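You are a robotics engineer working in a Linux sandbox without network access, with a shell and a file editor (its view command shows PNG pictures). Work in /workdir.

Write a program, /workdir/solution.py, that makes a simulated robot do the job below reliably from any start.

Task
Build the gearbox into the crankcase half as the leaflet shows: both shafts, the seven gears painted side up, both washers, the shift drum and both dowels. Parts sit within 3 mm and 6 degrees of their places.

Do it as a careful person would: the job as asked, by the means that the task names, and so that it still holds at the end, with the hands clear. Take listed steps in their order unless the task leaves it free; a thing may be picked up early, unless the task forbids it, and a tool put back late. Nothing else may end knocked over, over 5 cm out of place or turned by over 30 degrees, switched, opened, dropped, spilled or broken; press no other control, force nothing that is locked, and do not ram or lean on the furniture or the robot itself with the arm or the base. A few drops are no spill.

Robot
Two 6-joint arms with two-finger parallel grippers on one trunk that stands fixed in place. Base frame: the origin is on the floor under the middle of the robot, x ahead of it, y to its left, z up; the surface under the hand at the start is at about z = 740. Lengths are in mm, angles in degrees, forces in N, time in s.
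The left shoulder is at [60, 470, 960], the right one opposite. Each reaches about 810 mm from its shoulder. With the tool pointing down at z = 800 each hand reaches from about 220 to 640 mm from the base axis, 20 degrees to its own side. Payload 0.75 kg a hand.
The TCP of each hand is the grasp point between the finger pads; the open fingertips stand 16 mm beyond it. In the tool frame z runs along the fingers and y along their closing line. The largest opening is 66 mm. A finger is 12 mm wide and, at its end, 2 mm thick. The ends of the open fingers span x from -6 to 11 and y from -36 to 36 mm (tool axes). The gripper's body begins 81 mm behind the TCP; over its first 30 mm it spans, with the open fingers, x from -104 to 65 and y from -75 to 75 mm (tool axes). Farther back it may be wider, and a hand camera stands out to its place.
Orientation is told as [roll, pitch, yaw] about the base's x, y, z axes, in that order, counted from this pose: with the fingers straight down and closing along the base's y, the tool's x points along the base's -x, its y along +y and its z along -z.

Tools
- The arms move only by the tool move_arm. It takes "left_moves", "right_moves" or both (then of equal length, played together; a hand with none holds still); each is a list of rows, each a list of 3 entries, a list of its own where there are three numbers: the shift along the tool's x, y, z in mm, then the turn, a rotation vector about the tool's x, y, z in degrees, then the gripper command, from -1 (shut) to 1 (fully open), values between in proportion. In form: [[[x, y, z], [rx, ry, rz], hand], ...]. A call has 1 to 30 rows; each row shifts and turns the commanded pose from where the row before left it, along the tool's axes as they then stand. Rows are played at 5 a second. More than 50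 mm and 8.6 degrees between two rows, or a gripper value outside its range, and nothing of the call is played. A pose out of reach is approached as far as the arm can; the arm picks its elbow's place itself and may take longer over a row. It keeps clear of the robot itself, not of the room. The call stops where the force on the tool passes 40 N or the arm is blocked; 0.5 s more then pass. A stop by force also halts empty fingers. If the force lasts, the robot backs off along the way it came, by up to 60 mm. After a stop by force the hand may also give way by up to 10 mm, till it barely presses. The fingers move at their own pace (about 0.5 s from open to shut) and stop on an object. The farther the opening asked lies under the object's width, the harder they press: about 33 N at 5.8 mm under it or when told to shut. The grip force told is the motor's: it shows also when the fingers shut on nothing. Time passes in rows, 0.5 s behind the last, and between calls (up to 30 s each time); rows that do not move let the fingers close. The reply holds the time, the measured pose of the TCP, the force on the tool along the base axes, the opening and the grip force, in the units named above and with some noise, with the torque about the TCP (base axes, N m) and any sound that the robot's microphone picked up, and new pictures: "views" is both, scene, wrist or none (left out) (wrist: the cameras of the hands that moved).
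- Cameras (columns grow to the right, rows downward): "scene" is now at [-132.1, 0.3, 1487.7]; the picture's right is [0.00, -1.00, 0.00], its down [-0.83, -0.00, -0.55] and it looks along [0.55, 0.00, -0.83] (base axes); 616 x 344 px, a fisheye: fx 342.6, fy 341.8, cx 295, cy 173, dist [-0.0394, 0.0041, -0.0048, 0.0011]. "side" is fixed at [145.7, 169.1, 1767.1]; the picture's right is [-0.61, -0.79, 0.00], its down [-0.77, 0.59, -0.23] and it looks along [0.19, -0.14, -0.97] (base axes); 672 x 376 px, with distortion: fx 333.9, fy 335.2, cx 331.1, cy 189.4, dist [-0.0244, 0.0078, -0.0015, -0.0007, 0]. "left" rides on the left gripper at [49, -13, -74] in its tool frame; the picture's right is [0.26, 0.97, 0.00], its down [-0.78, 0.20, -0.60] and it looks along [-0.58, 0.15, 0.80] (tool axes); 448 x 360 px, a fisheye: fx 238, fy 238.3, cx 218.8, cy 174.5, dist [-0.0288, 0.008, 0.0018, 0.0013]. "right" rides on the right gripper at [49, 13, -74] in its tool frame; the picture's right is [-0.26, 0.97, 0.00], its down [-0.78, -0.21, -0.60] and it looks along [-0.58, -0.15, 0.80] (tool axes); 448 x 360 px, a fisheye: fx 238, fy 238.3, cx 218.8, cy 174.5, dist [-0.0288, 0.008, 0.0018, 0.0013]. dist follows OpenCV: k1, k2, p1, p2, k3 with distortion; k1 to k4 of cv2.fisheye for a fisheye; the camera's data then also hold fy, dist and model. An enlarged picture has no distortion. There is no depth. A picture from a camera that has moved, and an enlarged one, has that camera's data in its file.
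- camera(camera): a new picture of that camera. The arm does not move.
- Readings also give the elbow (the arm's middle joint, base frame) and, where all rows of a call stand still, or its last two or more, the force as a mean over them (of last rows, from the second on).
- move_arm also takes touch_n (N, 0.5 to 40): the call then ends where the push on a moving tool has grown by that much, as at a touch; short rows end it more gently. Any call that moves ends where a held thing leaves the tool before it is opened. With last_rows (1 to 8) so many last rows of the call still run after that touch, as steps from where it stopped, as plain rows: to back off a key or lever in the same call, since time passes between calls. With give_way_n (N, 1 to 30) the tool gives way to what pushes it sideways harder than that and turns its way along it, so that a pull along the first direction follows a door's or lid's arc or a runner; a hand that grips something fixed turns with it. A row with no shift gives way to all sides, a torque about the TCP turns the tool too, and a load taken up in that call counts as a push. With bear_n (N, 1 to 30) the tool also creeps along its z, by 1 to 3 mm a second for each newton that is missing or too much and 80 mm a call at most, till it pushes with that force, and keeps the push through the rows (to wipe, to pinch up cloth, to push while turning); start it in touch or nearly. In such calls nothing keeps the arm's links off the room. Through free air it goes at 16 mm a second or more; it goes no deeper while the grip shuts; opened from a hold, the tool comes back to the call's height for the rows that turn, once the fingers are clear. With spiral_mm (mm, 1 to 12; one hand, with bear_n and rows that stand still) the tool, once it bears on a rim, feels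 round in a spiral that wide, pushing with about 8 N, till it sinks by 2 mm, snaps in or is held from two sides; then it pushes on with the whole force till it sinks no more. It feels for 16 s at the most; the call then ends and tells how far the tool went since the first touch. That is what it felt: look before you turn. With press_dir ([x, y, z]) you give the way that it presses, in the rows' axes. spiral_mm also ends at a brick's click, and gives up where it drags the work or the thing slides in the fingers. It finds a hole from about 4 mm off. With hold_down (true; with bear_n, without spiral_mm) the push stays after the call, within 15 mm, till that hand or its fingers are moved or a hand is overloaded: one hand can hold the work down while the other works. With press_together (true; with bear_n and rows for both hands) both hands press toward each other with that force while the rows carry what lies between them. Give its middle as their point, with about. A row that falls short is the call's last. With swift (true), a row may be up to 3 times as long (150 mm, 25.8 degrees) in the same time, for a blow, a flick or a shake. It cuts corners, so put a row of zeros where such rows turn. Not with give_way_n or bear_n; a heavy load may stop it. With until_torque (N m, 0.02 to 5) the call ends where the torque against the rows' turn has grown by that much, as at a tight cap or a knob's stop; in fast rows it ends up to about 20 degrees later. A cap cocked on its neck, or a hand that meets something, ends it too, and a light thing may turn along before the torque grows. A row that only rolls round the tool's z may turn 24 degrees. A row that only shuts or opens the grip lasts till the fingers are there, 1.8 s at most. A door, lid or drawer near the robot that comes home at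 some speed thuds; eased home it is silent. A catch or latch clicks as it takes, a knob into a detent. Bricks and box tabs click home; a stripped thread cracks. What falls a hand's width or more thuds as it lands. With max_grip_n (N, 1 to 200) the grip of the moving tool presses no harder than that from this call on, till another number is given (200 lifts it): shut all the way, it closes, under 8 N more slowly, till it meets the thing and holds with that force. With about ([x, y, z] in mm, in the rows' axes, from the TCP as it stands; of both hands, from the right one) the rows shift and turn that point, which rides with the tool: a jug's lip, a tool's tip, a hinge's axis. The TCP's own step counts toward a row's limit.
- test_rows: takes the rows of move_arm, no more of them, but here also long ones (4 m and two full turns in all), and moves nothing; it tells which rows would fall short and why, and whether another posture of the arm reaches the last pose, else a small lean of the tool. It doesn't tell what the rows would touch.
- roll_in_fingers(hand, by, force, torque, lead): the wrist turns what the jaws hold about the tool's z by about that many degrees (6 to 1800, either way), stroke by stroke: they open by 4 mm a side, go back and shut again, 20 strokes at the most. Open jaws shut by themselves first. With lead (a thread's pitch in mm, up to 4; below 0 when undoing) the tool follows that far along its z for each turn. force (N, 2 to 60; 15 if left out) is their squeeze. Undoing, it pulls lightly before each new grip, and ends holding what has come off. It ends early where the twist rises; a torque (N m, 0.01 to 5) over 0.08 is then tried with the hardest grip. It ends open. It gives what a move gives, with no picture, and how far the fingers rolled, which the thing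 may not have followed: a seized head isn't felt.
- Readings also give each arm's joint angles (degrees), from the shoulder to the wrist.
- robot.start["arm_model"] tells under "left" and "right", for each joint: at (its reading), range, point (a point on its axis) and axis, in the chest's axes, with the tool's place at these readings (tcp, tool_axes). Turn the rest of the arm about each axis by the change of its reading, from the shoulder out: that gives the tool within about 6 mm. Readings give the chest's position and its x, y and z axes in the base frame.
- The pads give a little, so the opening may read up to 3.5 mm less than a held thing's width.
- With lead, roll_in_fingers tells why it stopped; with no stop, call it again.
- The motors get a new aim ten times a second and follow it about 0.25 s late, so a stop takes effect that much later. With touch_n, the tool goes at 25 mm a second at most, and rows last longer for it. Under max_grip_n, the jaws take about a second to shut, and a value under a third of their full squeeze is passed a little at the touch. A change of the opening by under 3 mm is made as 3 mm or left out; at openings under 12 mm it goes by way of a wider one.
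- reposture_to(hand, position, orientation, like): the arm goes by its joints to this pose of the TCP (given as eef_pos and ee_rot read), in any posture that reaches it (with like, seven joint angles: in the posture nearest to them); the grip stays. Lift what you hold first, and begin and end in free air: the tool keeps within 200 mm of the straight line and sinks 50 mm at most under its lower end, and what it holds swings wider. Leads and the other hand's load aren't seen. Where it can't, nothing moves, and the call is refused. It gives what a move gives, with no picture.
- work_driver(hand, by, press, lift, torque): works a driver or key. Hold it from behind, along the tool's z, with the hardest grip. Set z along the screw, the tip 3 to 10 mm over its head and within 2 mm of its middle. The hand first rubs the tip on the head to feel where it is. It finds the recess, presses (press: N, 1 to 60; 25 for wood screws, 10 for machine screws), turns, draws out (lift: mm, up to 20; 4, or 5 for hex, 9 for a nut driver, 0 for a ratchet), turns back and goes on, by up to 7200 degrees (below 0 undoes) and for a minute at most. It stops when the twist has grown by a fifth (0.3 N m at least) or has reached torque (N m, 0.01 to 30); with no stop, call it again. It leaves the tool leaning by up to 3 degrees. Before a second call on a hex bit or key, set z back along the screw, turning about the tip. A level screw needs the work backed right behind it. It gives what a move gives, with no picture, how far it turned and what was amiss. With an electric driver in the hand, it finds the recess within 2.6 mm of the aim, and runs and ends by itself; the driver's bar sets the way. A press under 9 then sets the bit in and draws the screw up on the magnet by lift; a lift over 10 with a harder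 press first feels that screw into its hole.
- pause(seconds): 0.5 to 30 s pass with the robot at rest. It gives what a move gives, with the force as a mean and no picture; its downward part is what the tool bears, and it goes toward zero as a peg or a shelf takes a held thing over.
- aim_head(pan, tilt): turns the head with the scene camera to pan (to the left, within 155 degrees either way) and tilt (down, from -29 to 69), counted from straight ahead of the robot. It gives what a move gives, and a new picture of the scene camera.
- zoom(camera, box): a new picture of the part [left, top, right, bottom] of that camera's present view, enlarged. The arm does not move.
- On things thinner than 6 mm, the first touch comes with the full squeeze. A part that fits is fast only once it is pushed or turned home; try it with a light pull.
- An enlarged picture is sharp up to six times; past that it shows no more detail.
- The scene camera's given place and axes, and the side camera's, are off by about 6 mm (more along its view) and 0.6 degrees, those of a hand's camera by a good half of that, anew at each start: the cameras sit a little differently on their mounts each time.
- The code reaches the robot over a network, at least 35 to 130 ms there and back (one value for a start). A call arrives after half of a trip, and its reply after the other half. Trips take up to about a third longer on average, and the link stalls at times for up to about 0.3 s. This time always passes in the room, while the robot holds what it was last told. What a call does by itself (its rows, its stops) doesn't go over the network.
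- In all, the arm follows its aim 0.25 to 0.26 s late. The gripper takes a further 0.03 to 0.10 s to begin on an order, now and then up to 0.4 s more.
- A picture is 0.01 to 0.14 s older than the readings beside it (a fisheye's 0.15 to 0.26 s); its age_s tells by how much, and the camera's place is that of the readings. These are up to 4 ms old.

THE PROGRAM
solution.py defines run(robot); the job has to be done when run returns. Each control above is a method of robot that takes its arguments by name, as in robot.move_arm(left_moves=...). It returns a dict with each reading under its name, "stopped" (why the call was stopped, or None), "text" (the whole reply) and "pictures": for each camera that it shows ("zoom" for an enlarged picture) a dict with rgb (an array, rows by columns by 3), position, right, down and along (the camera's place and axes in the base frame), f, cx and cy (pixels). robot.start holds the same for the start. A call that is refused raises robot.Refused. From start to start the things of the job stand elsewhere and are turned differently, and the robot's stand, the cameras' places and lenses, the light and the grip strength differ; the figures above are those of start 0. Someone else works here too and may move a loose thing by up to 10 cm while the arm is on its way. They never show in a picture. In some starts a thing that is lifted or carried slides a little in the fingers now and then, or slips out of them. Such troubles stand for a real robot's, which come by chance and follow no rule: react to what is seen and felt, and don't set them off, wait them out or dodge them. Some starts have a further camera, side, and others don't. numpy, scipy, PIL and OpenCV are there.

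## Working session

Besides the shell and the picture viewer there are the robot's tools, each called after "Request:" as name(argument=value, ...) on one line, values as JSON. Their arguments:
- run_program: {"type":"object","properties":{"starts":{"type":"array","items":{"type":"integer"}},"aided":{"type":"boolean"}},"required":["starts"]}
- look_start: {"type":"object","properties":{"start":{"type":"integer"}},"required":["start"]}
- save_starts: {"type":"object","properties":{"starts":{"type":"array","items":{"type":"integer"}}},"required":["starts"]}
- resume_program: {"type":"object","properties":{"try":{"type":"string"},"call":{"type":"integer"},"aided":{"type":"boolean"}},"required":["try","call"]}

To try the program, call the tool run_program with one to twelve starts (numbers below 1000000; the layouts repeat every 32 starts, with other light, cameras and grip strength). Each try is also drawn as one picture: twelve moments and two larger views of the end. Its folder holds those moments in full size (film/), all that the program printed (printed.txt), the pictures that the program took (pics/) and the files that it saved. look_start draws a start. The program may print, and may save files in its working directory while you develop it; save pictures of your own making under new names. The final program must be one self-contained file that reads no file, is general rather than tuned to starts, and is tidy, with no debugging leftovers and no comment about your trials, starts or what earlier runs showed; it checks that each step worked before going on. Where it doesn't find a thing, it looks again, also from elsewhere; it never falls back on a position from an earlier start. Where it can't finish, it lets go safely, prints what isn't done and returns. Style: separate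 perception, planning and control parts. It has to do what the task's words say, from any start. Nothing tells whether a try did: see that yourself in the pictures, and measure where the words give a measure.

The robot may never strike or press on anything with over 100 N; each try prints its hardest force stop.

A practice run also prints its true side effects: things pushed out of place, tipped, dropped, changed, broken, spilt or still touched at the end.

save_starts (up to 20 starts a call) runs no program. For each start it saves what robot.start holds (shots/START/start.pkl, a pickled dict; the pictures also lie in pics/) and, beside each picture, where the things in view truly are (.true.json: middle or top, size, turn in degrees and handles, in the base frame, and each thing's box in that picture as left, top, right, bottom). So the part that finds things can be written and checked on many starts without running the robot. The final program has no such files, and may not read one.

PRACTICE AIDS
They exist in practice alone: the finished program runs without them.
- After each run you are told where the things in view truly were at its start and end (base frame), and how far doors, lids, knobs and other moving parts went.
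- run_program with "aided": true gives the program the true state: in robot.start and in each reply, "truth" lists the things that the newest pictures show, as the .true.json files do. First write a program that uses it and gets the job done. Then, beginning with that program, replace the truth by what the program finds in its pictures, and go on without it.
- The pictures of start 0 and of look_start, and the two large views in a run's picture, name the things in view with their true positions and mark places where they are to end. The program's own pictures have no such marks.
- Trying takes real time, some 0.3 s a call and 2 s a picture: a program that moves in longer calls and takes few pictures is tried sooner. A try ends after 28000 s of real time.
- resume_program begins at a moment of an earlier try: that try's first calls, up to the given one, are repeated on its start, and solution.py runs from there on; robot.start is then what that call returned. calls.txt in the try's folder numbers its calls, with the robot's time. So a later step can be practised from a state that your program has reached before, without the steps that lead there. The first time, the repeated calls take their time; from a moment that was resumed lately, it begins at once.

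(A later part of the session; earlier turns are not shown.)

```bash
cd /workdir && cat src/00_head.py src/10_geometry.py src/20_models.py src/22_parts.py src/24_bench.py
```

```text
"""Builds the gearbox into the crankcase half, in the order of the leaflet.

The file has six parts: geometry, models, perception, planning, control and the job itself.
Lengths are in mm and angles in degrees. Unless a name says otherwise, places are given in the
bench frame: its origin lies under the main shaft's bearing, z is the height above the floor,
and the countershaft's bearing lies towards -y.
"""
import math
from dataclasses import dataclass, replace
from functools import lru_cache
from itertools import product

import cv2
import numpy as np
from scipy.ndimage import gaussian_filter1d
from scipy.spatial import ConvexHull
from scipy.spatial.transform import Rotation

# ======================================================================================
# Geometry
# ======================================================================================

UP = np.array([0.0, 0.0, 1.0])
RAD = np.pi / 180
norm = np.linalg.norm


def unit(v):
    return v / (norm(v, axis=-1, keepdims=True) + 1e-12)


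def turn(vector):
    """Rotation matrix of a rotation vector in degrees."""
    return cv2.Rodrigues(np.asarray(vector, float) * RAD)[0]


def turn_vector(R):
    return Rotation.from_matrix(R).as_rotvec(degrees=True)


def about_y(angle):
    c, s = math.cos(angle * RAD), math.sin(angle * RAD)
    return np.array([[c, 0, s], [0, 1, 0], [-s, 0, c]])


def about_z(angle):
    c, s = math.cos(angle * RAD), math.sin(angle * RAD)
    return np.array([[c, -s, 0], [s, c, 0], [0, 0, 1]])


def angle_between(a, b):
    return math.atan2(norm(np.cross(a, b)), np.dot(a, b)) / RAD


def swing(a, b):
    """The smallest rotation that takes the direction a to the direction b."""
    return turn(unit(np.cross(a, b) + [1e-10, 0, 0]) * angle_between(a, b))


def circle(count):
    """Unit vectors all round the z axis."""
    a = np.arange(count) * 2 * np.pi / count
    return np.column_stack([np.cos(a), np.sin(a), np.zeros(count)])


def grid(*axes):
    return np.stack(np.meshgrid(*axes, indexing="ij"), -1).reshape(-1, len(axes)).astype(float)


class Pose:
    """A place and an orientation, or a row of them. Small changes are 6-vectors in mm and degrees."""

    def __init__(self, p=(0, 0, 0), R=np.eye(3)):
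        self.p, self.R = np.array(p, float), R

    def __matmul__(self, other):
        return Pose(self.p + (self.R @ other.p[..., None])[..., 0], self.R @ other.R)

    def __getitem__(self, index):
        return Pose(self.p[index], self.R[index])

    @property
    def axis(self):
        return self.R[..., 2]

    def inverse(self):
        return Pose(-self.p @ self.R, self.R.T)

    def apply(self, points):
        return np.asarray(points, float) @ self.R.T + self.p

    def local(self, points):
        return (np.asarray(points, float) - self.p) @ self.R

    def along(self, distance):
        return self.p + self.axis * distance

    def shifted(self, shift):
        return Pose(self.p + shift, self.R)

    def raised(self, height):
        return Pose(self.p + np.multiply.outer(height, UP), self.R)

    def nudged(self, change):
        return Pose(self.p + change[:3], turn(change[3:]) @ self.R)

    def change_to(self, other):
        return np.concatenate([other.p - self.p, turn_vector(other.R @ self.R.T)])

    def towards(self, other, share):
        return self.nudged(self.change_to(other) * share)


FINGERS_DOWN = np.diag([-1.0, 1.0, -1.0])
SIDES = {"left": 1, "right": -1}
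SHOULDER = np.array([60.0, 470.0, 960.0])
UPPER_ARM = np.array([59.55, 0.0, 300.0])
FOREARM = 300.0
WRIST_TO_TCP = 199.7
JOINT_LOW = np.array([-124.0, -64.0, 18.0, -154.0, 10.0, -172.0])
JOINT_HIGH = np.array([154.0, 70.0, 164.0, 154.0, 124.0, 172.0])
JOINT_STIFFNESS = np.array([43, 220, 200, 10, 37, 10]) * 1000 * RAD**2  # N mm a square degree


def shoulder(hand):
    return SHOULDER * [1, SIDES[hand], 1]


def forward(hand, q):
    """The tool's pose at these joint angles, with each joint's axis and pivot (base frame)."""
    s = SIDES[hand]
    waist = about_z(-s * q[0])
    upper = waist @ about_y(q[1])
    fore = upper @ about_y(q[2])
    rolled = fore @ about_z(-s * q[3])
    bent = rolled @ about_y(q[4])
    root = shoulder(hand)
    elbow = root + upper @ UPPER_ARM
    wrist = elbow + fore[:, 2] * FOREARM
    tool = Pose(wrist + bent[:, 2] * WRIST_TO_TCP, bent @ about_z(-s * q[5]))
    axes = [-s * UP, waist[:, 1], waist[:, 1], -s * fore[:, 2], rolled[:, 1], -s * bent[:, 2]]
    return tool, np.array(axes), np.array([root, root, elbow, elbow, wrist, wrist])


def inverse(hand, tool):
    """Joint angles (elbow up) for a tool pose in the base frame. If it is too far, they pass the limits."""
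    s = SIDES[hand]
    x, y, z = (tool.along(-WRIST_TO_TCP) - shoulder(hand)).T
    reach, upper = np.hypot(x, y), norm(UPPER_ARM)
    bend = np.arccos(np.clip((reach**2 + z**2 - upper**2 - FOREARM**2) / (2 * upper * FOREARM), -1, 1))
    rise = np.arctan2(reach, z) - np.arctan2(FOREARM * np.sin(bend), upper + FOREARM * np.cos(bend))
    crank, azimuth = math.atan2(UPPER_ARM[0], UPPER_ARM[2]), np.arctan2(y, x)
    forearm = Rotation.from_euler("ZY", np.stack([azimuth, rise + bend], -1)).as_matrix()
    xs, ys, zs = (forearm.swapaxes(-1, -2) @ tool.R).T
    return np.degrees([-s * azimuth, rise - crank, bend + crank, -s * np.arctan2(zs[1], zs[0]),
                       np.arccos(np.clip(zs[2], -1, 1)), -s * np.arctan2(ys[2], -xs[2])]).T


def within_limits(q, margin=0.0):
    return ((q > JOINT_LOW + margin) & (q < JOINT_HIGH - margin)).all(-1)


def tool_turn(heading, tilt):
    """Fingers down, hand camera behind them as seen along the heading, then tilted forward.

    The closing line of the fingers stays level."""
    return about_z(heading) @ about_y(-tilt) @ FINGERS_DOWN


# ======================================================================================
# Models: the crankcase, the bench round it, the parts and the gripper
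# ======================================================================================

BRIGHTER = np.ones(3) / math.sqrt(3)
ANY_CONTRAST = np.zeros(3)


class Edges:
    """Points on the edges of a thing. Towards `across` the colour changes by `contrast`.

    A contrast is a direction in red, green and blue, or a pair of them if either may show."""

    def __init__(self, points, tangents, across, contrast):
        self.points, self.tangents, self.across = points, tangents, across
        self.contrast = np.broadcast_to(contrast, (len(points), 2, 3))

    def __len__(self):
        return len(self.points)

    def __getitem__(self, keep):
        return Edges(self.points[keep], self.tangents[keep], self.across[keep], self.contrast[keep])

    def placed(self, pose):
        return Edges(pose.apply(self.points), self.tangents @ pose.R.T, self.across @ pose.R.T,
                     self.contrast)

    @staticmethod
    def join(pieces):
        return Edges(*(np.vstack([getattr(piece, name) for piece in pieces])
                       for name in ("points", "tangents", "across", "contrast")))

    @staticmethod
    def ring(centre, radius, contrast, count):
        """A level circle whose outside differs from its inside by `contrast`."""
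        out = circle(count)
        return Edges(np.array(centre) + out * radius, np.cross(UP, out), out, contrast)

    @staticmethod
    def line(start, end, across, contrast, count):
        share = (np.arange(count)[:, None] + 0.5) / count
        ones = np.ones((count, 1))
        return Edges(start + (end - start) * share, unit(end - start) * ones, across * ones, contrast)


MAT_Z, BOARD_Z, BEARING_Z, RIM_Z, RACK_Z = 740.0, 759.0, 781.7, 802.2, 760.2
MAIN_BEARING, COUNTER_BEARING, DRUM_BEARING = (0.0, 0.0), (0.0, -38.8), (38.04, -78.05)
BIG_BEARING = (0.04, 64.13)
DOWEL_BOSSES = [(-61.16, 104.1), (-68.2, -111.11)]
LUGS = [(12.02, 132.38), (66.14, 88.16), (75.22, 16.02), (80.03, -54.04), (19.96, -118.19),
        (-73.24, 41.05), (-76.18, -39.0)]
RIM_WIDTH = 6.51
RIM = np.array([
    (14.9, 124.0), (19.4, 122.5), (31.6, 117.0), (42.9, 108.1), (53.9, 93.7), (59.8, 78.8),
    (62.2, 59.6), (67.6, 7.0), (71.3, -76.3), (71.1, -85.5), (66.7, -94.5), (63.1, -99.4),
    (56.0, -106.5), (47.0, -109.1), (38.5, -109.9), (-40.9, -109.7), (-48.3, -108.9),
    (-54.1, -105.7), (-59.3, -101.6), (-63.3, -96.1), (-67.3, -89.1), (-67.4, -81.5),
    (-65.5, 25.0), (-61.8, 61.9), (-59.4, 79.7), (-53.5, 93.6), (-43.4, 107.5), (-30.9, 117.4),
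    (-17.5, 123.1), (-13.1, 124.2), (1.4, 125.9)])


def case_edges():
    """The edges of the crankcase by which a camera finds its own place."""
    pieces = []
    for centre, outer, inner in [(MAIN_BEARING, 15.43, 10.29), (COUNTER_BEARING, 15.43, 10.29),
                                 (DRUM_BEARING, 13.93, 8.71)]:
        pieces += [Edges.ring((*centre, BEARING_Z), outer, BRIGHTER, 24),
                   Edges.ring((*centre, BEARING_Z), inner, -BRIGHTER, 16)]
    pieces.append(Edges.ring((*BIG_BEARING, 784.9), 12.67, BRIGHTER, 16))
    for centres, z, outer, inner in [(LUGS, 802.04, 6.34, 2.69), (DOWEL_BOSSES, 801.7, 10.04, 5.32)]:
        for centre in centres:
            ring = Edges.ring((*centre, z), outer, -BRIGHTER, 20)
            depth = [cv2.pointPolygonTest(RIM.astype(np.float32), tuple(p[:2]), True) for p in ring.points]
            pieces += [ring[np.array(depth) < -RIM_WIDTH - 1], Edges.ring((*centre, z), inner, BRIGHTER, 10)]
    eyes = np.array(LUGS + DOWEL_BOSSES)
    corners = np.column_stack([RIM, np.full(len(RIM), RIM_Z)])
    for start, end in zip(corners, np.roll(corners, -1, 0)):
        out, count = np.cross(UP, unit(end - start)), max(1, round(norm(end - start) / 6))
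        for line in (Edges.line(start, end, out, BRIGHTER, count),
                     Edges.line(start + out * RIM_WIDTH, end + out * RIM_WIDTH, out, -BRIGHTER, count)):
            pieces.append(line[norm(line.points[:, None, :2] - eyes, axis=2).min(1) > 11])
    return Edges.join(pieces)


CASE_EDGES = case_edges()
CASE_MIDDLE = np.array([0.0, 5.0, 795.0])


@dataclass(frozen=True)
class Colour:
    """A range of hues (degrees), of saturations (per cent) and of brightness (0 to 255)."""
    hue: tuple = (0, 360)
    saturation: tuple = (0, 100)
    brightness: tuple = (0, 1000)

    def shows(self, hsv):
        hue, saturation, brightness = np.moveaxis(hsv, -1, 0)
        return (((hue - self.hue[0]) % 360 <= self.hue[1] - self.hue[0])
                & (saturation * 100 >= self.saturation[0]) & (saturation * 100 <= self.saturation[1])
                & (brightness >= self.brightness[0]) & (brightness <= self.brightness[1]))


WHITE = Colour(saturation=(0, 18), brightness=(160, 1000))
STEEL = (Colour(saturation=(0, 10)), Colour((-20, 70), (0, 33)))
DARK_STEEL = (Colour(saturation=(0, 12), brightness=(0, 135)), Colour((-20, 70), (0, 33), (0, 135)))
STEEL_WEIGHT = 7.0e-5  # N a cubic mm


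@dataclass(frozen=True)
class Grip:
    """A place to pinch a part: the height on it, its width there, and how bad the place is.

    For a thin rim, the fingertips are first set down on what lies at the height `ledge`.
    gaps are the openings to try on the way there, on each side."""
    height: float
    width: float
    cost: float = 0.0
    ledge: float = None
    gaps: tuple = (7, 3.5)


class Shape:
    """A turned part. In its own frame z runs along the axis, up from the end that goes in first.

    profile: (z, outer radius) pairs. rings: (z, radius, contrast outwards, side) of the circles
    that show on it, where side is 1 or -1 if only the half towards or away from the eye is sharp.
    flanks: (z from, z to, radius, contrast) of the stretches whose outline shows.
    marks: (z, radius) of circles on it that have one of its colours.
    details: (pixels a mm, rings), the finer rings that show in their stead from that scale on."""

    def __init__(self, profile, bore, rings, flanks, grips, marks, colours, details=(np.inf, ())):
        self.heights, self.radii = np.array(profile, float).T
        self.detail_scale, self.details = details
        self.bore, self.rings, self.flanks, self.grips, self.colours = bore, rings, flanks, grips, colours
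        self.marks = np.vstack([circle(12) * radius + UP * z for z, radius in marks])
        self.length, self.radius = self.heights[-1], self.radii.max()
        self.middle = UP * self.length / 2
        self.slender = bool(self.length > 2 * self.radius)
        self.skin = self.surface(1.0)
        self.hull = self.surface(4.0)
        radii = np.interp(np.arange(0.25, self.length, 0.5), self.heights, self.radii)
        self.weight = np.pi * (radii**2 - bore**2).sum() * 0.5 * STEEL_WEIGHT

    def surface(self, spacing):
        outline = [(0, 0), *zip(self.heights, self.radii), (self.length, 0)]
        points = []
        for a, b in zip(outline, outline[1:]):
            for z, radius in np.linspace(a, b, int(math.dist(a, b) / spacing) + 2):
                points.append(circle(int(2 * np.pi * radius / spacing) + 1) * radius + UP * z)
        return np.vstack(points)

    def contains(self, points, margin):
        z, radius = points[..., 2], np.hypot(points[..., 0], points[..., 1])
        return ((z > -margin) & (z < self.length + margin) & (radius > self.bore - margin)
                & (radius < np.interp(z, self.heights, self.radii) + margin))

    def hides(self, points, eye, margin):
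        """Which points this part keeps from the eye; all in the part's own frame."""
        rays, size = unit(eye - points), math.hypot(self.radius, self.length / 2) + 2
        nearest = ((self.middle - points) * rays).sum(1)
        close = norm(points + rays * nearest[:, None] - self.middle, axis=1) < size
        steps = nearest[close, None] + np.arange(-size, size, 0.8)
        inside = self.contains(points[close, None] + rays[close, None] * steps[..., None], margin)
        close[close] = (inside & (steps > 0.5)).any(1)
        return close

    def edges(self, eye, scale=0.0):
        """The edges that show from this place in the part's own frame."""
        towards, distance = unit(eye * [1, 1, 0] + [1e-9, 0, 0]), max(math.hypot(*eye[:2]), 1e-6)
        pieces = []
        for z, radius, contrast, side in self.rings if scale < self.detail_scale else self.details:
            ring = Edges.ring((0, 0, z), radius, contrast, int(24 + 1.5 * radius))
            facing = unit((eye - ring.points) * [1, 1, 0])
            pieces.append(ring[side * (ring.across * facing).sum(1) > -0.1])
        for low, high, radius, contrast in self.flanks:
            if distance > 1.5 * radius:
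                for sign in (1, -1):
                    out = about_z(sign * math.acos(radius / distance) / RAD) @ towards
                    pieces.append(Edges.line(out * radius + UP * low, out * radius + UP * high, out,
                                             contrast, int((high - low) / 2) + 2))
        edges = Edges.join(pieces)
        return edges[~self.hides(edges.points, eye, -0.35)]

    def marks_seen(self, eye):
        return self.marks[~self.hides(self.marks, eye, -0.35)]

    def halo(self, edges, eye):
        """Points a little outside the outline that these edges have from this place."""
        points = edges.points + edges.across * 2.5
        return points[~self.hides(points + unit(points - eye) * 200, eye, 1.0)]


def gear(diameter, paint, colour):
    """paint is the hub's red, green and blue; the white gear's hub has no painted ring round it."""
    teeth, paint = diameter / 2, np.array(paint, float)
    hub = [(14.5, 11.6, ANY_CONTRAST, -1), (12, 11.6, ANY_CONTRAST, 1)]
    if colour is WHITE:
        rings = [(15, 8.78, BRIGHTER, 1), (15, 11.6, -BRIGHTER, 0), (12, 8.78, BRIGHTER, -1)]
        details = [*hub, (15, 11.1, ANY_CONTRAST, 1), (15, 9.3, ANY_CONTRAST, -1), (14.5, 8.78, BRIGHTER, 1)]
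    else:
        rings = [(14.7, 8.9, unit(paint), 1), (12, 14.6, -unit(paint - paint.mean()), 0), (12, 8.78, unit(paint), -1)]
        details = rings + hub + [(12, teeth - 3.4, ANY_CONTRAST, 0)] * (teeth > 20.7)
    grips = [Grip(8, diameter), Grip(12, diameter, 2.0)] + [Grip(13, 23.2, 3.0, 12, (3,))] * (teeth > 16)
    return Shape([(0, teeth), (11.9, teeth), (12, 11.6), (14.5, 11.6), (15, 11.1)], 8.78, rings, [], grips,
                 [(15, 10.2)], (colour,), (5.0, details))


BRASS = np.array([(0.57, 0.42, -0.71), (0.25, 0.22, 0.12)])
BLUER_OR_BRIGHTER = unit(np.array([(-0.6, 0.1, 0.9), (1, 1, 1)]))
BLUER_OR_DARKER = unit(np.array([(-0.9, -0.2, 0.6), (-1, -0.9, -0.7)]))
GEARS = {"red": gear(56, (190, 40, 30), Colour((-15, 13), (38, 100))),
         "yellow": gear(49, (215, 185, 30), Colour((41, 70), (48, 100))),
         "green": gear(42, (35, 135, 50), Colour((95, 160), (28, 100))),
         "blue": gear(36, (45, 100, 205), Colour((205, 235), (44, 100), (110, 1000))),
         "white": gear(27, (200, 200, 200), WHITE),
         "orange": gear(34, (215, 115, 30), Colour((14, 40), (50, 100), (120, 1000))),
         "purple": gear(41, (120, 55, 160), Colour((255, 315), (25, 100)))}
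MAIN_SHAFT = Shape(
    [(0, 6), (1.5, 7.5), (15.9, 7.5), (16, 12), (30, 12), (30.1, 10.3), (33, 10.3), (33.1, 8.5),
     (87, 8.5), (89, 7.5), (116.5, 7.5), (118, 6)], 0,
    [(118, 5.95, ANY_CONTRAST, 1), (116.4, 7.55, ANY_CONTRAST, 0), (112, 7.6, BRIGHTER, 1),
     (100, 7.65, -BRIGHTER, 1), (1.5, 7.5, ANY_CONTRAST, 1)],
    [(36, 85, 8.45, ANY_CONTRAST), (91, 116, 7.6, ANY_CONTRAST), (2, 15, 7.5, ANY_CONTRAST)],
    [Grip(47, 17), Grip(62, 17, 0.2), Grip(78, 17, 0.4)],
    [(118, 3), (106, 7.5), (94, 7.5)], STEEL)
COUNTERSHAFT = Shape(
    [(0, 6), (1.5, 7.5), (15.9, 7.5), (16, 12.5), (18, 12.5), (18.1, 8.5), (87, 8.5), (89, 7.5),
     (100.5, 7.5), (102, 6)], 0,
    [(102, 5.95, ANY_CONTRAST, 1), (100.4, 7.55, ANY_CONTRAST, -1), (99.5, 7.6, -BRIGHTER, 1),
     (92, 7.65, BRIGHTER, 1), (18, 12.3, ANY_CONTRAST, 0), (1.5, 7.5, ANY_CONTRAST, 1)],
    [(21, 85, 8.45, ANY_CONTRAST), (91, 99, 7.6, ANY_CONTRAST), (2, 15, 7.5, ANY_CONTRAST)],
    [Grip(45, 17), Grip(60, 17, 0.2), Grip(76, 17, 0.4)],
    [(102, 3), (96, 7.5), (18, 10.5)], STEEL)
WASHER = Shape(
    [(0, 13.65), (2, 13.65)], 9.15,
    [(0.2, 13.65, -BRASS, 1), (1.9, 13.65, -BRASS, -1), (1.9, 9.15, BRASS, 1), (0.2, 9.15, BRASS, -1)],
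    [], [Grip(1, 27.3, ledge=0)], [(2, 11.4)], (Colour((36, 70), (8, 70)), Colour(saturation=(0, 25), brightness=(160, 1000))))
DOWEL = Shape(
    [(0, 4.5), (0.5, 4.95), (19.5, 4.95), (20, 4.5)], 3.95,
    [(20, 3.95, BRIGHTER, 0), (20, 4.95, BLUER_OR_DARKER, 0), (0.5, 4.95, ANY_CONTRAST, 1)],
    [(1, 19, 4.95, ANY_CONTRAST)], [Grip(17, 9.9), Grip(20.5, 9.9, 2.0)],
    [(20, 4.2)], STEEL,
    (5.0, [(20, 3.95, ANY_CONTRAST, 0), (20, 4.45, ANY_CONTRAST, 0), (19.45, 4.95, ANY_CONTRAST, 1),
           (0.55, 4.95, ANY_CONTRAST, 1)]))
DRUM = Shape(
    [(0, 5), (1, 6), (13.9, 6), (14, 16.5), (15, 17.5), (73, 17.5), (74, 16.5), (74.1, 9), (90, 9), (91, 8)], 0,
    [(91, 8.3, ANY_CONTRAST, 0), (73.5, 17.2, ANY_CONTRAST, 0), (14.5, 17.3, ANY_CONTRAST, 1)],
    [(16, 72, 17.45, BLUER_OR_BRIGHTER), (76, 89, 8.95, ANY_CONTRAST), (1, 13, 6, BLUER_OR_BRIGHTER)],
    [Grip(57, 35), Grip(44, 35, 0.2)],
    [(20, 17.5), (36, 17.5), (52, 17.5), (68, 17.5), (74.1, 13), (84, 9), (91, 5)], DARK_STEEL,
    (2.8, [(91, 7.95, ANY_CONTRAST, 0), (90, 8.95, ANY_CONTRAST, 0), (74, 16.45, ANY_CONTRAST, 0),
           (73, 17.45, ANY_CONTRAST, 0), (74.1, 9, ANY_CONTRAST, 1), (15, 17.45, BLUER_OR_BRIGHTER, 1)]))


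@dataclass
class Seat:
    """Where a part rests. On its way down it meets the seat with its origin at the height `mouth`.

    Gears and washers go over the part `carrier`."""
    pose: Pose
    mouth: float
    carrier: object = None

    @property
    def depth(self):
        return self.mouth - self.pose.p[2]


class Part:
    """A part of the gearbox, where it belongs and where it was last seen."""

    def __init__(self, name, shape, place, height, mouth, carrier=None):
        self.name, self.shape = name, shape
        self.seat = Seat(Pose((*place, height)), mouth, carrier)
        self.pose = self.last_seen = None
        self.fitted = False

    @property
    def middle(self):
        return self.pose.apply(self.shape.middle)

    def hides(self, points, eye):
        if self.pose is None:
            return np.zeros(len(points), bool)
        return self.shape.hides(self.pose.local(points), self.pose.local(eye), 1.0)


def gearbox():
    """All parts in the order of the leaflet."""
    foot = BEARING_Z - 15.6
    main = Part("main shaft", MAIN_SHAFT, MAIN_BEARING, foot, BEARING_Z)
    counter = Part("countershaft", COUNTERSHAFT, COUNTER_BEARING, foot, BEARING_Z)

    def threaded(name, shape, shaft, height):
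        return Part(name, shape, shaft.seat.pose.p[:2], foot + height, foot + shaft.shape.length, shaft)

    stacks = [(counter, 18.1, ("red", "yellow", "green", "blue")), (main, 33.2, ("white", "orange", "purple"))]
    return [main, counter,
            *(threaded(f"{colour} gear", GEARS[colour], shaft, lowest + 15.25 * k)
              for shaft, lowest, colours in stacks for k, colour in enumerate(colours)),
            threaded("countershaft's washer", WASHER, counter, 79),
            threaded("main shaft's washer", WASHER, main, 79),
            Part("shift drum", DRUM, DRUM_BEARING, BEARING_Z - 14, BEARING_Z),
            Part("left dowel", DOWEL, DOWEL_BOSSES[0], RIM_Z - 8, RIM_Z),
            Part("right dowel", DOWEL, DOWEL_BOSSES[1], RIM_Z - 8, RIM_Z)]


OPEN = 66.0
FINGERTIP = 16.3
PINCH = np.array([2.5, 0.0, 11.0])


class Block:
    """A convex piece of the gripper between two rectangles, each (z, x from, x to, y from, y to)."""

    def __init__(self, near, far, spacing):
        near, far = np.array(near, float), np.array(far, float)
        corners = [(x, y, r[0]) for r in (near, far) for x in r[1:3] for y in r[3:5]]
        self.planes = np.unique(ConvexHull(corners).equations.round(6), axis=0)
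        points, layers = [], np.linspace(near, far, int(abs(far[0] - near[0]) / spacing) + 2)
        for k, (z, *sides) in enumerate(layers):
            xs, ys = (np.linspace(a, b, int((b - a) / spacing) + 2) for a, b in (sides[:2], sides[2:]))
            layer = grid(xs, ys, [z])
            rim = np.isin(layer[:, 0], sides[:2]) | np.isin(layer[:, 1], sides[2:])
            points.append(layer[rim | (k == 0)])
        self.points = np.vstack(points)

    def hides(self, points, eye, margin):
        start = points @ self.planes[:, :3].T + self.planes[:, 3] - margin
        end = self.planes[:, :3] @ eye + self.planes[:, 3] - margin
        crossing = start / (start - end + 1e-12)
        enter = np.where(start > 0, np.where(end > 0, 2, crossing), 0).max(1)
        leave = np.where((start <= 0) & (end > 0), crossing, 1).min(1)
        return enter < leave


FINGER = [Block((FINGERTIP, -3.3, 8.3, 0.6, 2.2), (-5, -11, 12.5, 1.8, 11.3), 2.0),
          Block((-5, -11, 12.5, 1.8, 11.3), (-42, -27, 21, 4, 27), 4.0),
          Block((-44, -29, 28, 4, 30), (-81, -29, 28, 4, 32), 8.0)]
HOUSING = [Block((-81, -32, 32, -75, 75), (-115, -32, 32, -75, 75), 9.0),
           Block((-72, 35, 65, -28, 28), (-111, 30, 65, -28, 28), 9.0),
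           Block((-85, -104, -55, -25, 25), (-140, -104, -30, -25, 25), 9.0),
           Block((-115, -40, 40, -40, 40), (-230, -40, 40, -40, 40), 14.0)]
FINGER_POINTS = np.vstack([block.points for block in FINGER])
HOUSING_POINTS = np.vstack([block.points for block in HOUSING])


@lru_cache(200)
def gripper_points(width, closing_to=OPEN):
    """Points all over the gripper at this opening, and on its fingertips as they close (tool frame)."""
    finger = np.vstack([FINGER_POINTS + [0, width / 2, 0],
                        *(FINGER[0].points[::2] + [0, y, 0] for y in np.arange(closing_to / 2, width / 2, 2.5))])
    return np.vstack([finger, finger * [1, -1, 1], HOUSING_POINTS])


@dataclass
class Fingers:
    """The fingers, as something that stands in the camera's way."""
    tool: Pose
    width: float

    def hides(self, points, eye):
        hidden = np.zeros(len(points), bool)
        for sign in (1, -1):
            local, seen_from = (self.tool.local(p) * [1, sign, 1] - [0, self.width / 2, 0] for p in (points, eye))
            for block in FINGER:
                hidden |= block.hides(local, seen_from, 0.0)
        return hidden


FURNITURE = [  # x from, x to, y from, y to, top
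    (-85, 86, -128, 143, BOARD_Z),  # the board under the crankcase
    (-43, 113, -257, -161, RACK_Z),  # the shafts' rack
    (-91, -59, -257, -161, 750.4),  # the dowels' rack
    (-158, -110, -186.6, -181, 747), (-158, -110, -236.6, -231, 747),  # the washers' rails
    (-24, 205, -900, -300, 753), (10, 195, -900, -328, 790),  # the wiring board and what is on it
    (-175, -70, -900, -352, 753), (-70, -35, -900, -368, 753),  # its leads
    (222, 420, -900, -352, 1000)]  # its card
SHAFT_HOLES = [Seat(Pose((85.0, -188.8, 744)), RACK_Z), Seat(Pose((35.0, -238.8, 744)), RACK_Z)]
RACK_HOLES = {MAIN_SHAFT: SHAFT_HOLES, COUNTERSHAFT: SHAFT_HOLES, DRUM: [Seat(Pose((-15.1, -188.8, 746)), RACK_Z)]}
MAT = (-213, 240, -400, 298)  # the part of it that is searched
CASE_FLOOR_Z = 781.0
LEAFLET_WIDTH, LEAFLET_DEPTH = 420.0, 195.0
LEAFLET_SLOPE = np.array([134.0, 0.0, 265.0])  # from the sheet's foot to its top
PLATFORM = (-400, 182, -720, 720, 835)  # the robot's own, in the base frame


class Relief:
    """The height of everything over the bench, on a grid."""
    STEP = 1.25
    CORNER = np.array([-480.0, -900.0])
    CELLS = (760, 1280)
    MARGINS = (0, 1.5, 3, 6, 10, 18)

    def __init__(self, heights):
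        self.heights = heights
        self.grown = {0: heights}

    @classmethod
    def of_bench(cls, base):
        """The fixed things. base is the robot's base frame in the bench frame."""
        relief = cls(np.full(cls.CELLS, MAT_Z, np.float32))
        for *sides, top in FURNITURE:
            relief.fill(rectangle(*sides), top)
        relief.fill(base.apply(rectangle(*PLATFORM[:4])), PLATFORM[4])
        rim = np.column_stack([RIM, np.zeros(len(RIM))])
        outward = np.cross(UP, unit(np.roll(rim, -1, 0) - np.roll(rim, 1, 0)))
        relief.fill(rim + outward * RIM_WIDTH, RIM_Z)
        relief.fill(rim, CASE_FLOOR_Z)
        for centres, radius, top in [(LUGS, 6.3, RIM_Z), (DOWEL_BOSSES, 10, RIM_Z), ([BIG_BEARING], 32, 785)]:
            for centre in centres:
                relief.fill(circle(24) * radius + (*centre, 0), top)
        return relief

    def fill(self, corners, top):
        cells = (corners[:, :2] - self.CORNER) / self.STEP
        cv2.fillPoly(self.heights, [np.round(cells[:, ::-1] * 16).astype(np.int32)], float(top), shift=4)
        self.grown = {0: self.heights}

    def add_leaflet(self, foot):
        for x in np.arange(-2, LEAFLET_DEPTH, 3):
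            top = MAT_Z + LEAFLET_SLOPE[2] * min(1, (x + 7) / LEAFLET_SLOPE[0])
            self.fill(foot.apply(rectangle(x, x + 4, -LEAFLET_WIDTH / 2 - 3, LEAFLET_WIDTH / 2 + 3)), top)

    def cells(self, points):
        index = np.round((points[..., :2] - self.CORNER) / self.STEP).astype(int)
        return tuple(np.clip(index[..., k], 0, self.CELLS[k] - 1) for k in (0, 1))

    def with_points(self, points):
        heights = self.heights.copy()
        np.maximum.at(heights, self.cells(points), points[:, 2])
        return Relief(heights)

    def with_parts(self, parts):
        skins = [part.pose.apply(part.shape.skin) for part in parts if part.pose is not None]
        return self.with_points(np.vstack([np.zeros((0, 3)), *skins]))

    def widened(self, margin):
        """The greatest height within the margin of each cell; the least if the margin is below 0."""
        if margin not in self.grown:
            disc = cv2.getStructuringElement(cv2.MORPH_ELLIPSE, (2 * round(abs(margin) / self.STEP) + 1,) * 2)
            self.grown[margin] = (cv2.dilate if margin > 0 else cv2.erode)(self.heights, disc)
        return self.grown[margin]

    def height(self, points, margin=0):
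        return self.widened(margin)[self.cells(points)]

    def clearance(self, points, wariness):
        """The widest margin that all these points keep; -1 if one of them touches.

        wariness is the share of the margin that each point has to keep downwards as well."""
        kept, cells = -1, self.cells(points)
        for margin in self.MARGINS:
            if (points[:, 2] - wariness * margin < self.widened(margin)[cells] - 0.3).any():
                break
            kept = margin
        return kept

    def hides(self, points, eye):
        march = points[:, None] + unit(eye - points)[:, None] * np.arange(4.0, 100.0, 3.0)[:, None]
        return (march[..., 2] < self.height(march) - 2).any(1)


def rectangle(x_from, x_to, y_from, y_to):
    return np.array([(x_from, y_from, 0), (x_to, y_from, 0), (x_to, y_to, 0), (x_from, y_to, 0)], float)
```

```bash
cd /workdir && cat src/32_partfit.py src/34_finder.py
```

```text
def visible_edges(shape, view, pose):
    edges = shape.edges(pose.local(view.pose.p), view.scale(pose.p)).placed(pose)
    return edges[view.sees(edges.points)]


def part_prior(pose, pivot, axes, shifts, tilts):
    """Information about a part's pose: spreads along and about these axes, round a pivot."""
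    lever = pivot - pose.p
    carry = np.eye(6)
    carry[:3, 3:] = np.cross(np.eye(3), lever).T * RAD
    own = np.kron(np.eye(2), axes.T) @ carry
    spin = np.concatenate([np.zeros(3), pose.axis])
    return own.T @ stiffness(*shifts, *tilts) @ own + np.outer(spin, spin) * 4


def fit_part(views, shape, guess, prior, reaches=(4, 3, 2, 1.5, 1.5)):
    return align(views, lambda view, pose: visible_edges(shape, view, pose), guess, prior, reaches)


def likely_poses(view, shape, poses, spacing, count):
    """Those of these poses, which must differ little as seen from the camera, that look best."""
    places, turns = np.array([pose.p for pose in poses]), np.array([pose.R for pose in poses])
    centre = poses[norm(places - places.mean(0), axis=1).argmin()]
    edges = shape.edges(centre.local(view.pose.p), view.scale(centre.p))
    normal = view.normals(edges.placed(centre))[1]
    points = edges.points @ turns.transpose(0, 2, 1) + places[:, None]
    blur = float(np.clip(round(view.scale(centre.p) * spacing * 0.7), 1, 9))
    seen = view.sees(centre.apply(edges.points))
    scores = (view.agreement(view.project(points), normal, edges.contrast, blur) * seen).sum(1)
    ends = np.hstack([places, places + turns[:, :, 2] * shape.length])
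    return [poses[k] for k in distinct_best(scores, ends, 3 * spacing, count)]


def measure_resting(views, shape, guess, span):
    """The pose of a part that rests within `span` of the guess, at about its height and tilt."""
    tilt, lift = (0.3, 0.5) if abs(guess.axis[2]) > 0.999 else (1.5, 1.0) if shape.length > 50 else (4, 1.0)
    spacing = max(0.7, span / 16)
    shifts = np.arange(-round(span / spacing), round(span / spacing) + 1) * spacing
    poses = [guess.shifted(shift) for shift in grid(shifts, shifts, [0])]
    fits = []
    for pose in likely_poses(views[0], shape, poses, spacing, 3):
        prior = part_prior(pose, pose.apply(shape.middle), np.eye(3), (5, 5, lift), (tilt, tilt, 5))
        fits.append(fit_part(views, shape, pose, prior))
    return max(fits, key=lambda fit: fit.share)


def measure_seated(views, shape, seat):
    """The pose of a part in or on this seat. It may have stuck on its way down."""
    fits = []
    poses = [seat.pose.raised(height) for height in np.arange(-2, seat.depth + 3)]
    for pose in [seat.pose] + likely_poses(views[0], shape, poses, 1.0, 2):
        prior = part_prior(pose, pose.p, np.eye(3), (0.7, 0.7, 2), (1, 1, 5))
        fits.append(fit_part(views, shape, pose, prior))
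    return max(fits, key=lambda fit: fit.share + 0.1 * (fit is fits[0]))


def slid_poses(view, shape, tool, guess, slack, swings=(0,)):
    """The likely poses of a held part that may have slid by the slack and turned by one of the swings."""
    steps, grip = np.linspace(-1, 1, 11), Pose(tool.apply(PINCH), tool.R)
    lever = max(shape.length / 2, shape.radius)
    changes = grid(steps * slack, [0], steps * slack, steps[::2] * min(slack / lever / RAD, 6))
    held, likely = grip.inverse() @ guess, [guess]
    for swung in swings:
        poses = [grip @ Pose(change[:3], about_y(swung + change[3])) @ held for change in changes]
        likely += likely_poses(view, shape, poses, slack / 5, 3 if swung == 0 else 1)
    return likely


def measure_held(view, shape, tool, guess, starts):
    """The pose of a part between the fingers, fitted from these starts. The nearer the guess, the likelier."""
    def worth(fit):
        moved = norm(fit.pose.apply(shape.hull) - guess.apply(shape.hull), axis=1).max()
        return fit.evidence - min(8, (moved / 2) ** 2) - angle_between(fit.pose.axis, guess.axis) / 4

    priors = [part_prior(pose, tool.apply(PINCH), tool.R, (2, 0.8, 2), (0.5, 3, 0.5)) for pose in starts]
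    return max((fit_part([view], shape, pose, prior) for pose, prior in zip(starts, priors)), key=worth)

@dataclass
class Sighting:
    """A pose in which a view seems to show a part. The merit runs from 0 to 1."""
    pose: Pose
    merit: float


def leanings(tilts, step):
    """Turns of a part whose axis leans by each of these angles, in directions all round."""
    return [about_z(way) @ about_y(tilt) for tilt in tilts for way in range(0, 360 if tilt % 180 else 1, step)]


UPRIGHT = leanings([0], 1)


def unusual_turns(shape):
    """Groups of the turns other than upright in which a part may come to rest."""
    if shape is WASHER:
        return [leanings([17, 30], 40)]
    if shape.length < shape.radius * 2:
        return [leanings([15, 30], 40)]
    return [leanings([90], 15), leanings([18], 40)]


def lowered(relief, shape, R, places):
    """Where a part with this turn comes to rest when its middle is lowered over these places.

    Also tells whether it would stay so: one that leans must be propped up beyond its middle."""
    hull = (shape.hull - shape.middle) @ R.T
    hull = hull[np.argsort(hull[:, 2])]
    underside = hull[np.unique(np.round(hull[:, :2] / 5) @ [1, 1000], return_index=True)[1]]
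    points = places[:, None] * [1, 1, 0] + underside
    heights = (relief.height(points, -2) - underside[:, 2]).max(1)
    steady = np.ones(len(places), bool)
    if 0.3 < abs(R[2, 2]) < 0.99:
        beyond = underside[:, :2] @ underside[0, :2] < 0
        steady = (relief.height(points[:, beyond], 3) - underside[beyond, 2]).max(1) > heights - 2.5
    return places * [1, 1, 0] + UP * heights[:, None] - R @ shape.middle, steady


def sweep(view, relief, shape, R, places, spacing):
    """The part's origins, with this turn, over places near one another, and how well the view shows each."""
    origins, steady = lowered(relief, shape, R, places)
    origins = origins[steady]
    if len(origins) == 0:
        return origins, np.zeros(0)
    middle = Pose(np.median(origins, 0), R)
    eye, tint = middle.local(view.pose.p), view.tint(shape.colours)

    def share(points):
        return sample(tint, view.project(origins[:, None] + points @ R.T)).sum(1) / max(len(points), 1)

    scores = share(shape.marks_seen(eye))
    origins, scores = origins[scores > 0.4], scores[scores > 0.4]
    edges = shape.edges(eye) if len(origins) else []
    if len(edges) < 3:
        return origins[:0], scores[:0]
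    edges = edges[::max(1, len(edges) // 45)]
    normal = view.normals(edges.placed(middle))[1]
    blur = int(np.clip(round(view.scale(middle.p) * spacing * 0.5), 1, 5))
    agreement = view.agreement(view.project(origins[:, None] + edges.points @ R.T), normal, edges.contrast, blur)
    return origins, (scores - 0.7 * share(shape.halo(edges, eye))) * agreement.mean(1)


def candidates(view, relief, shape, turns, places, spacing):
    """The few poses in which the view most likely shows the part, resting over one of these places."""
    height = (shape.marks @ turns[0][2]).mean() - (shape.hull @ turns[0][2]).min()
    spots = places * [1, 1, 0] + UP * (relief.height(places, -2) + height)[:, None]
    spots = spots[view.framed(spots)]
    if len(spots) == 0:
        return []
    window = int(2.4 * norm(shape.marks[:, :2], axis=1).max() * view.scale(spots.mean(0))) + 1
    filled = sample(cv2.blur(view.tint(shape.colours), (window, window)), view.project(spots))
    spots = spots[filled > (0.2 if shape.bore else 0.45)]
    spots = spots[view.sees(spots + UP * shape.length / 5)]
    cell_of = np.floor(spots[:, :2] / 50) @ [1, 1000]
    scores, poses = [], []
    for cell in np.unique(cell_of):
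        for R in turns:
            origins, score = sweep(view, relief, shape, R, spots[cell_of == cell], spacing)
            for k in distinct_best(score, origins, 6, 2):
                scores.append(score[k])
                poses.append(Pose(origins[k], R))
    ends = np.array([[*pose.p, *pose.along(max(shape.length, 20))] for pose in poses])
    return [poses[k] for k in distinct_best(scores, ends, 7, 4)]


def sharpened(view, relief, shape, pose):
    """The best pose near this one, for a long part that lies or leans."""
    places = pose.apply(shape.middle) + grid(range(-5, 6), range(-5, 6), [0])
    level, best = unit(np.cross(UP, pose.axis)), (0, pose)
    for yaw, tilt in grid([-6, -3, 0, 3, 6], [0]) if abs(pose.axis[2]) < 0.2 else grid([-15, 0, 15], [-4, 0, 4]):
        R = about_z(yaw) @ turn(level * tilt) @ pose.R
        origins, scores = sweep(view, relief, shape, R, places, 1)
        if scores.max(initial=0) > best[0]:
            best = (scores.max(), Pose(origins[scores.argmax()], R))
    return best[1]


def fit_resting(view, relief, shape, pose):
    """Fits the part to the view, keeping it on what it rests on."""
    lean = 0.3 if abs(pose.axis[2]) > 0.999 else 6
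    if lean > 1 and shape.length > 50:
        pose, lean = sharpened(view, relief, shape, pose), 1.5
    for reaches in ((5, 4, 3), (2, 1.5, 1.5)):
        prior = part_prior(pose, pose.apply(shape.middle), np.eye(3), (5, 5, 1), (lean, lean, 6))
        fit = fit_part([view], shape, pose, prior, reaches)
        middle = fit.pose.apply(shape.middle)
        sink = lowered(relief, shape, fit.pose.R, middle[None])[0][0, 2] - fit.pose.p[2]
        pose = fit.pose.shifted((middle - view.pose.p) * np.clip(sink, -4, 4) / (middle - view.pose.p)[2])
    fit.pose = pose
    return fit


def likeness(view, shape, pose):
    """From 0 to 1, how much of the part's edges and colour the view shows in this pose."""
    def share(points):
        points = pose.apply(points)
        tints = sample(view.tint(shape.colours), view.project(points[view.sees(points)]))
        return tints.sum() / (len(tints) + 0.1)

    eye = pose.local(view.pose.p)
    outline, edges = shape.edges(eye), visible_edges(shape, view, pose)
    if len(edges) < 3:
        return 0.0
    pixels, normal = view.normals(edges)
    coarseness = max(1, view.scale(pose.p) / 2.5)
    near = pixels + normal * (np.array([-0.7, 0, 0.7]) * coarseness)[:, None, None]
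    agreement = view.agreement(near, normal, edges.contrast, min(2, round(coarseness))).max(0)
    shown = np.clip((agreement - 0.1) / 0.25, 0, 1).sum() / (0.3 * len(edges) + 0.7 * len(outline) + 10)
    colour = share(shape.marks_seen(eye)) - 0.7 * share(shape.halo(outline, eye))
    return shown * np.clip(colour / 0.7, 0, 1)


def merit(view, shape, fit):
    """From 0 to 1, how sure it is that the view shows the part as it was fitted."""
    return math.sqrt(fit.share * likeness(view, shape, fit.pose))


def sightings(views, relief, shape, turns, places, spacing):
    """Where the views seem to show a part with one of these turns, resting over one of these places."""
    found = []
    for view in views:
        for pose in candidates(view, relief, shape, turns, places, spacing):
            fit = fit_resting(view, relief, shape, pose)
            if lowered(relief, shape, fit.pose.R, fit.pose.apply(shape.middle)[None])[1][0]:
                handicap = 0.03 * (turns is not UPRIGHT) + (fit.pose.apply(shape.hull)[:, 2].min() - MAT_Z) / 1000
                found.append(Sighting(fit.pose, merit(view, shape, fit) - handicap))
    return found


def sightings_in(views, shape, seats):
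    """How well the views show a part in each of these seats."""
    found = []
    for view in views:
        for seat in seats:
            if view.framed(seat.pose.apply(shape.middle)):
                fit = measure_resting([view], shape, seat.pose, 3)
                found.append(Sighting(seat.pose, merit(view, shape, fit)))
    return found


LEAST_MERIT = {WASHER: 0.58, DOWEL: 0.48, DRUM: 0.36, GEARS["white"]: 0.66}


def identify(views, bench, parts, shape, wanted, tumbled):
    """The poses in which the views, all from one place, show parts of this shape, the best first.

    The known parts are left out. wanted(places) tells which places to try. Most parts are
    looked for upright only, unless they may have tumbled."""
    spacing = 1.0 if shape is DOWEL else 3.0 if shape.length > 50 else 2.0
    relief, eye = bench.with_parts(parts), views[0].pose.p
    places = grid(np.arange(*MAT[:2], spacing), np.arange(*MAT[2:], spacing), [0])
    places = places[wanted(places) & (relief.height(places, 2) == bench.height(places, 2))]
    holes = [hole for hole in RACK_HOLES.get(shape, []) if relief.height(hole.pose.p, 2) <= RACK_Z + 0.1]
    found = sightings_in(views, shape, holes)
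    groups = [] if shape in (MAIN_SHAFT, COUNTERSHAFT) and not tumbled else [UPRIGHT]
    for turns in groups + (unusual_turns(shape) if tumbled or shape in (WASHER, DRUM) else []):
        found += sightings(views, relief, shape, turns, places, spacing)
    poses = []
    for sighting in sorted(found, key=lambda sighting: -sighting.merit):
        ray = sighting.pose.apply(shape.middle) - eye
        apart = all(norm(np.cross(ray, unit(pose.apply(shape.middle) - eye))) > shape.radius * 1.3 for pose in poses)
        trace("    sighting", round(sighting.merit, 2), sighting.pose.p, sighting.pose.axis) if sighting.merit > 0.3 and apart else None
        if sighting.merit > LEAST_MERIT.get(shape, 0.55) and apart:
            poses.append(sighting.pose)
    return poses


def find_leaflet(view):
    """The middle of the leaflet's foot, with x across the foot and away from the robot."""
    left, right = np.array([(0, LEAFLET_WIDTH / 2, 3), (0, -LEAFLET_WIDTH / 2, 3)])
    sides = [Edges.line(end, end + LEAFLET_SLOPE * 0.7, unit(end), -BRIGHTER, 12) for end in (left, right)]
    edges = Edges.join([Edges.line(left, right, -unit(LEAFLET_SLOPE), -BRIGHTER, 30), *sides])
    places = grid(np.arange(70, 330, 5), np.arange(-200, 200, 5), [MAT_Z])
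    best = (-1, None)
    for yaw in range(-24, 25, 2):
        turned = edges.placed(Pose(R=about_z(yaw)))
        normal = view.normals(turned.placed(Pose(places.mean(0))))[1]
        scores = view.agreement(view.project(places[:, None] + turned.points), normal, edges.contrast, 1).mean(1)
        if scores.max() > best[0]:
            best = (scores.max(), Pose(places[scores.argmax()], about_z(yaw)))

    def outline(_, pose):
        placed = edges.placed(pose)
        return placed[view.sees(placed.points)]

    return align([view], outline, best[1], stiffness(10, 10, 0.01, 0.001, 0.001, 3), (2, 1.5))
```

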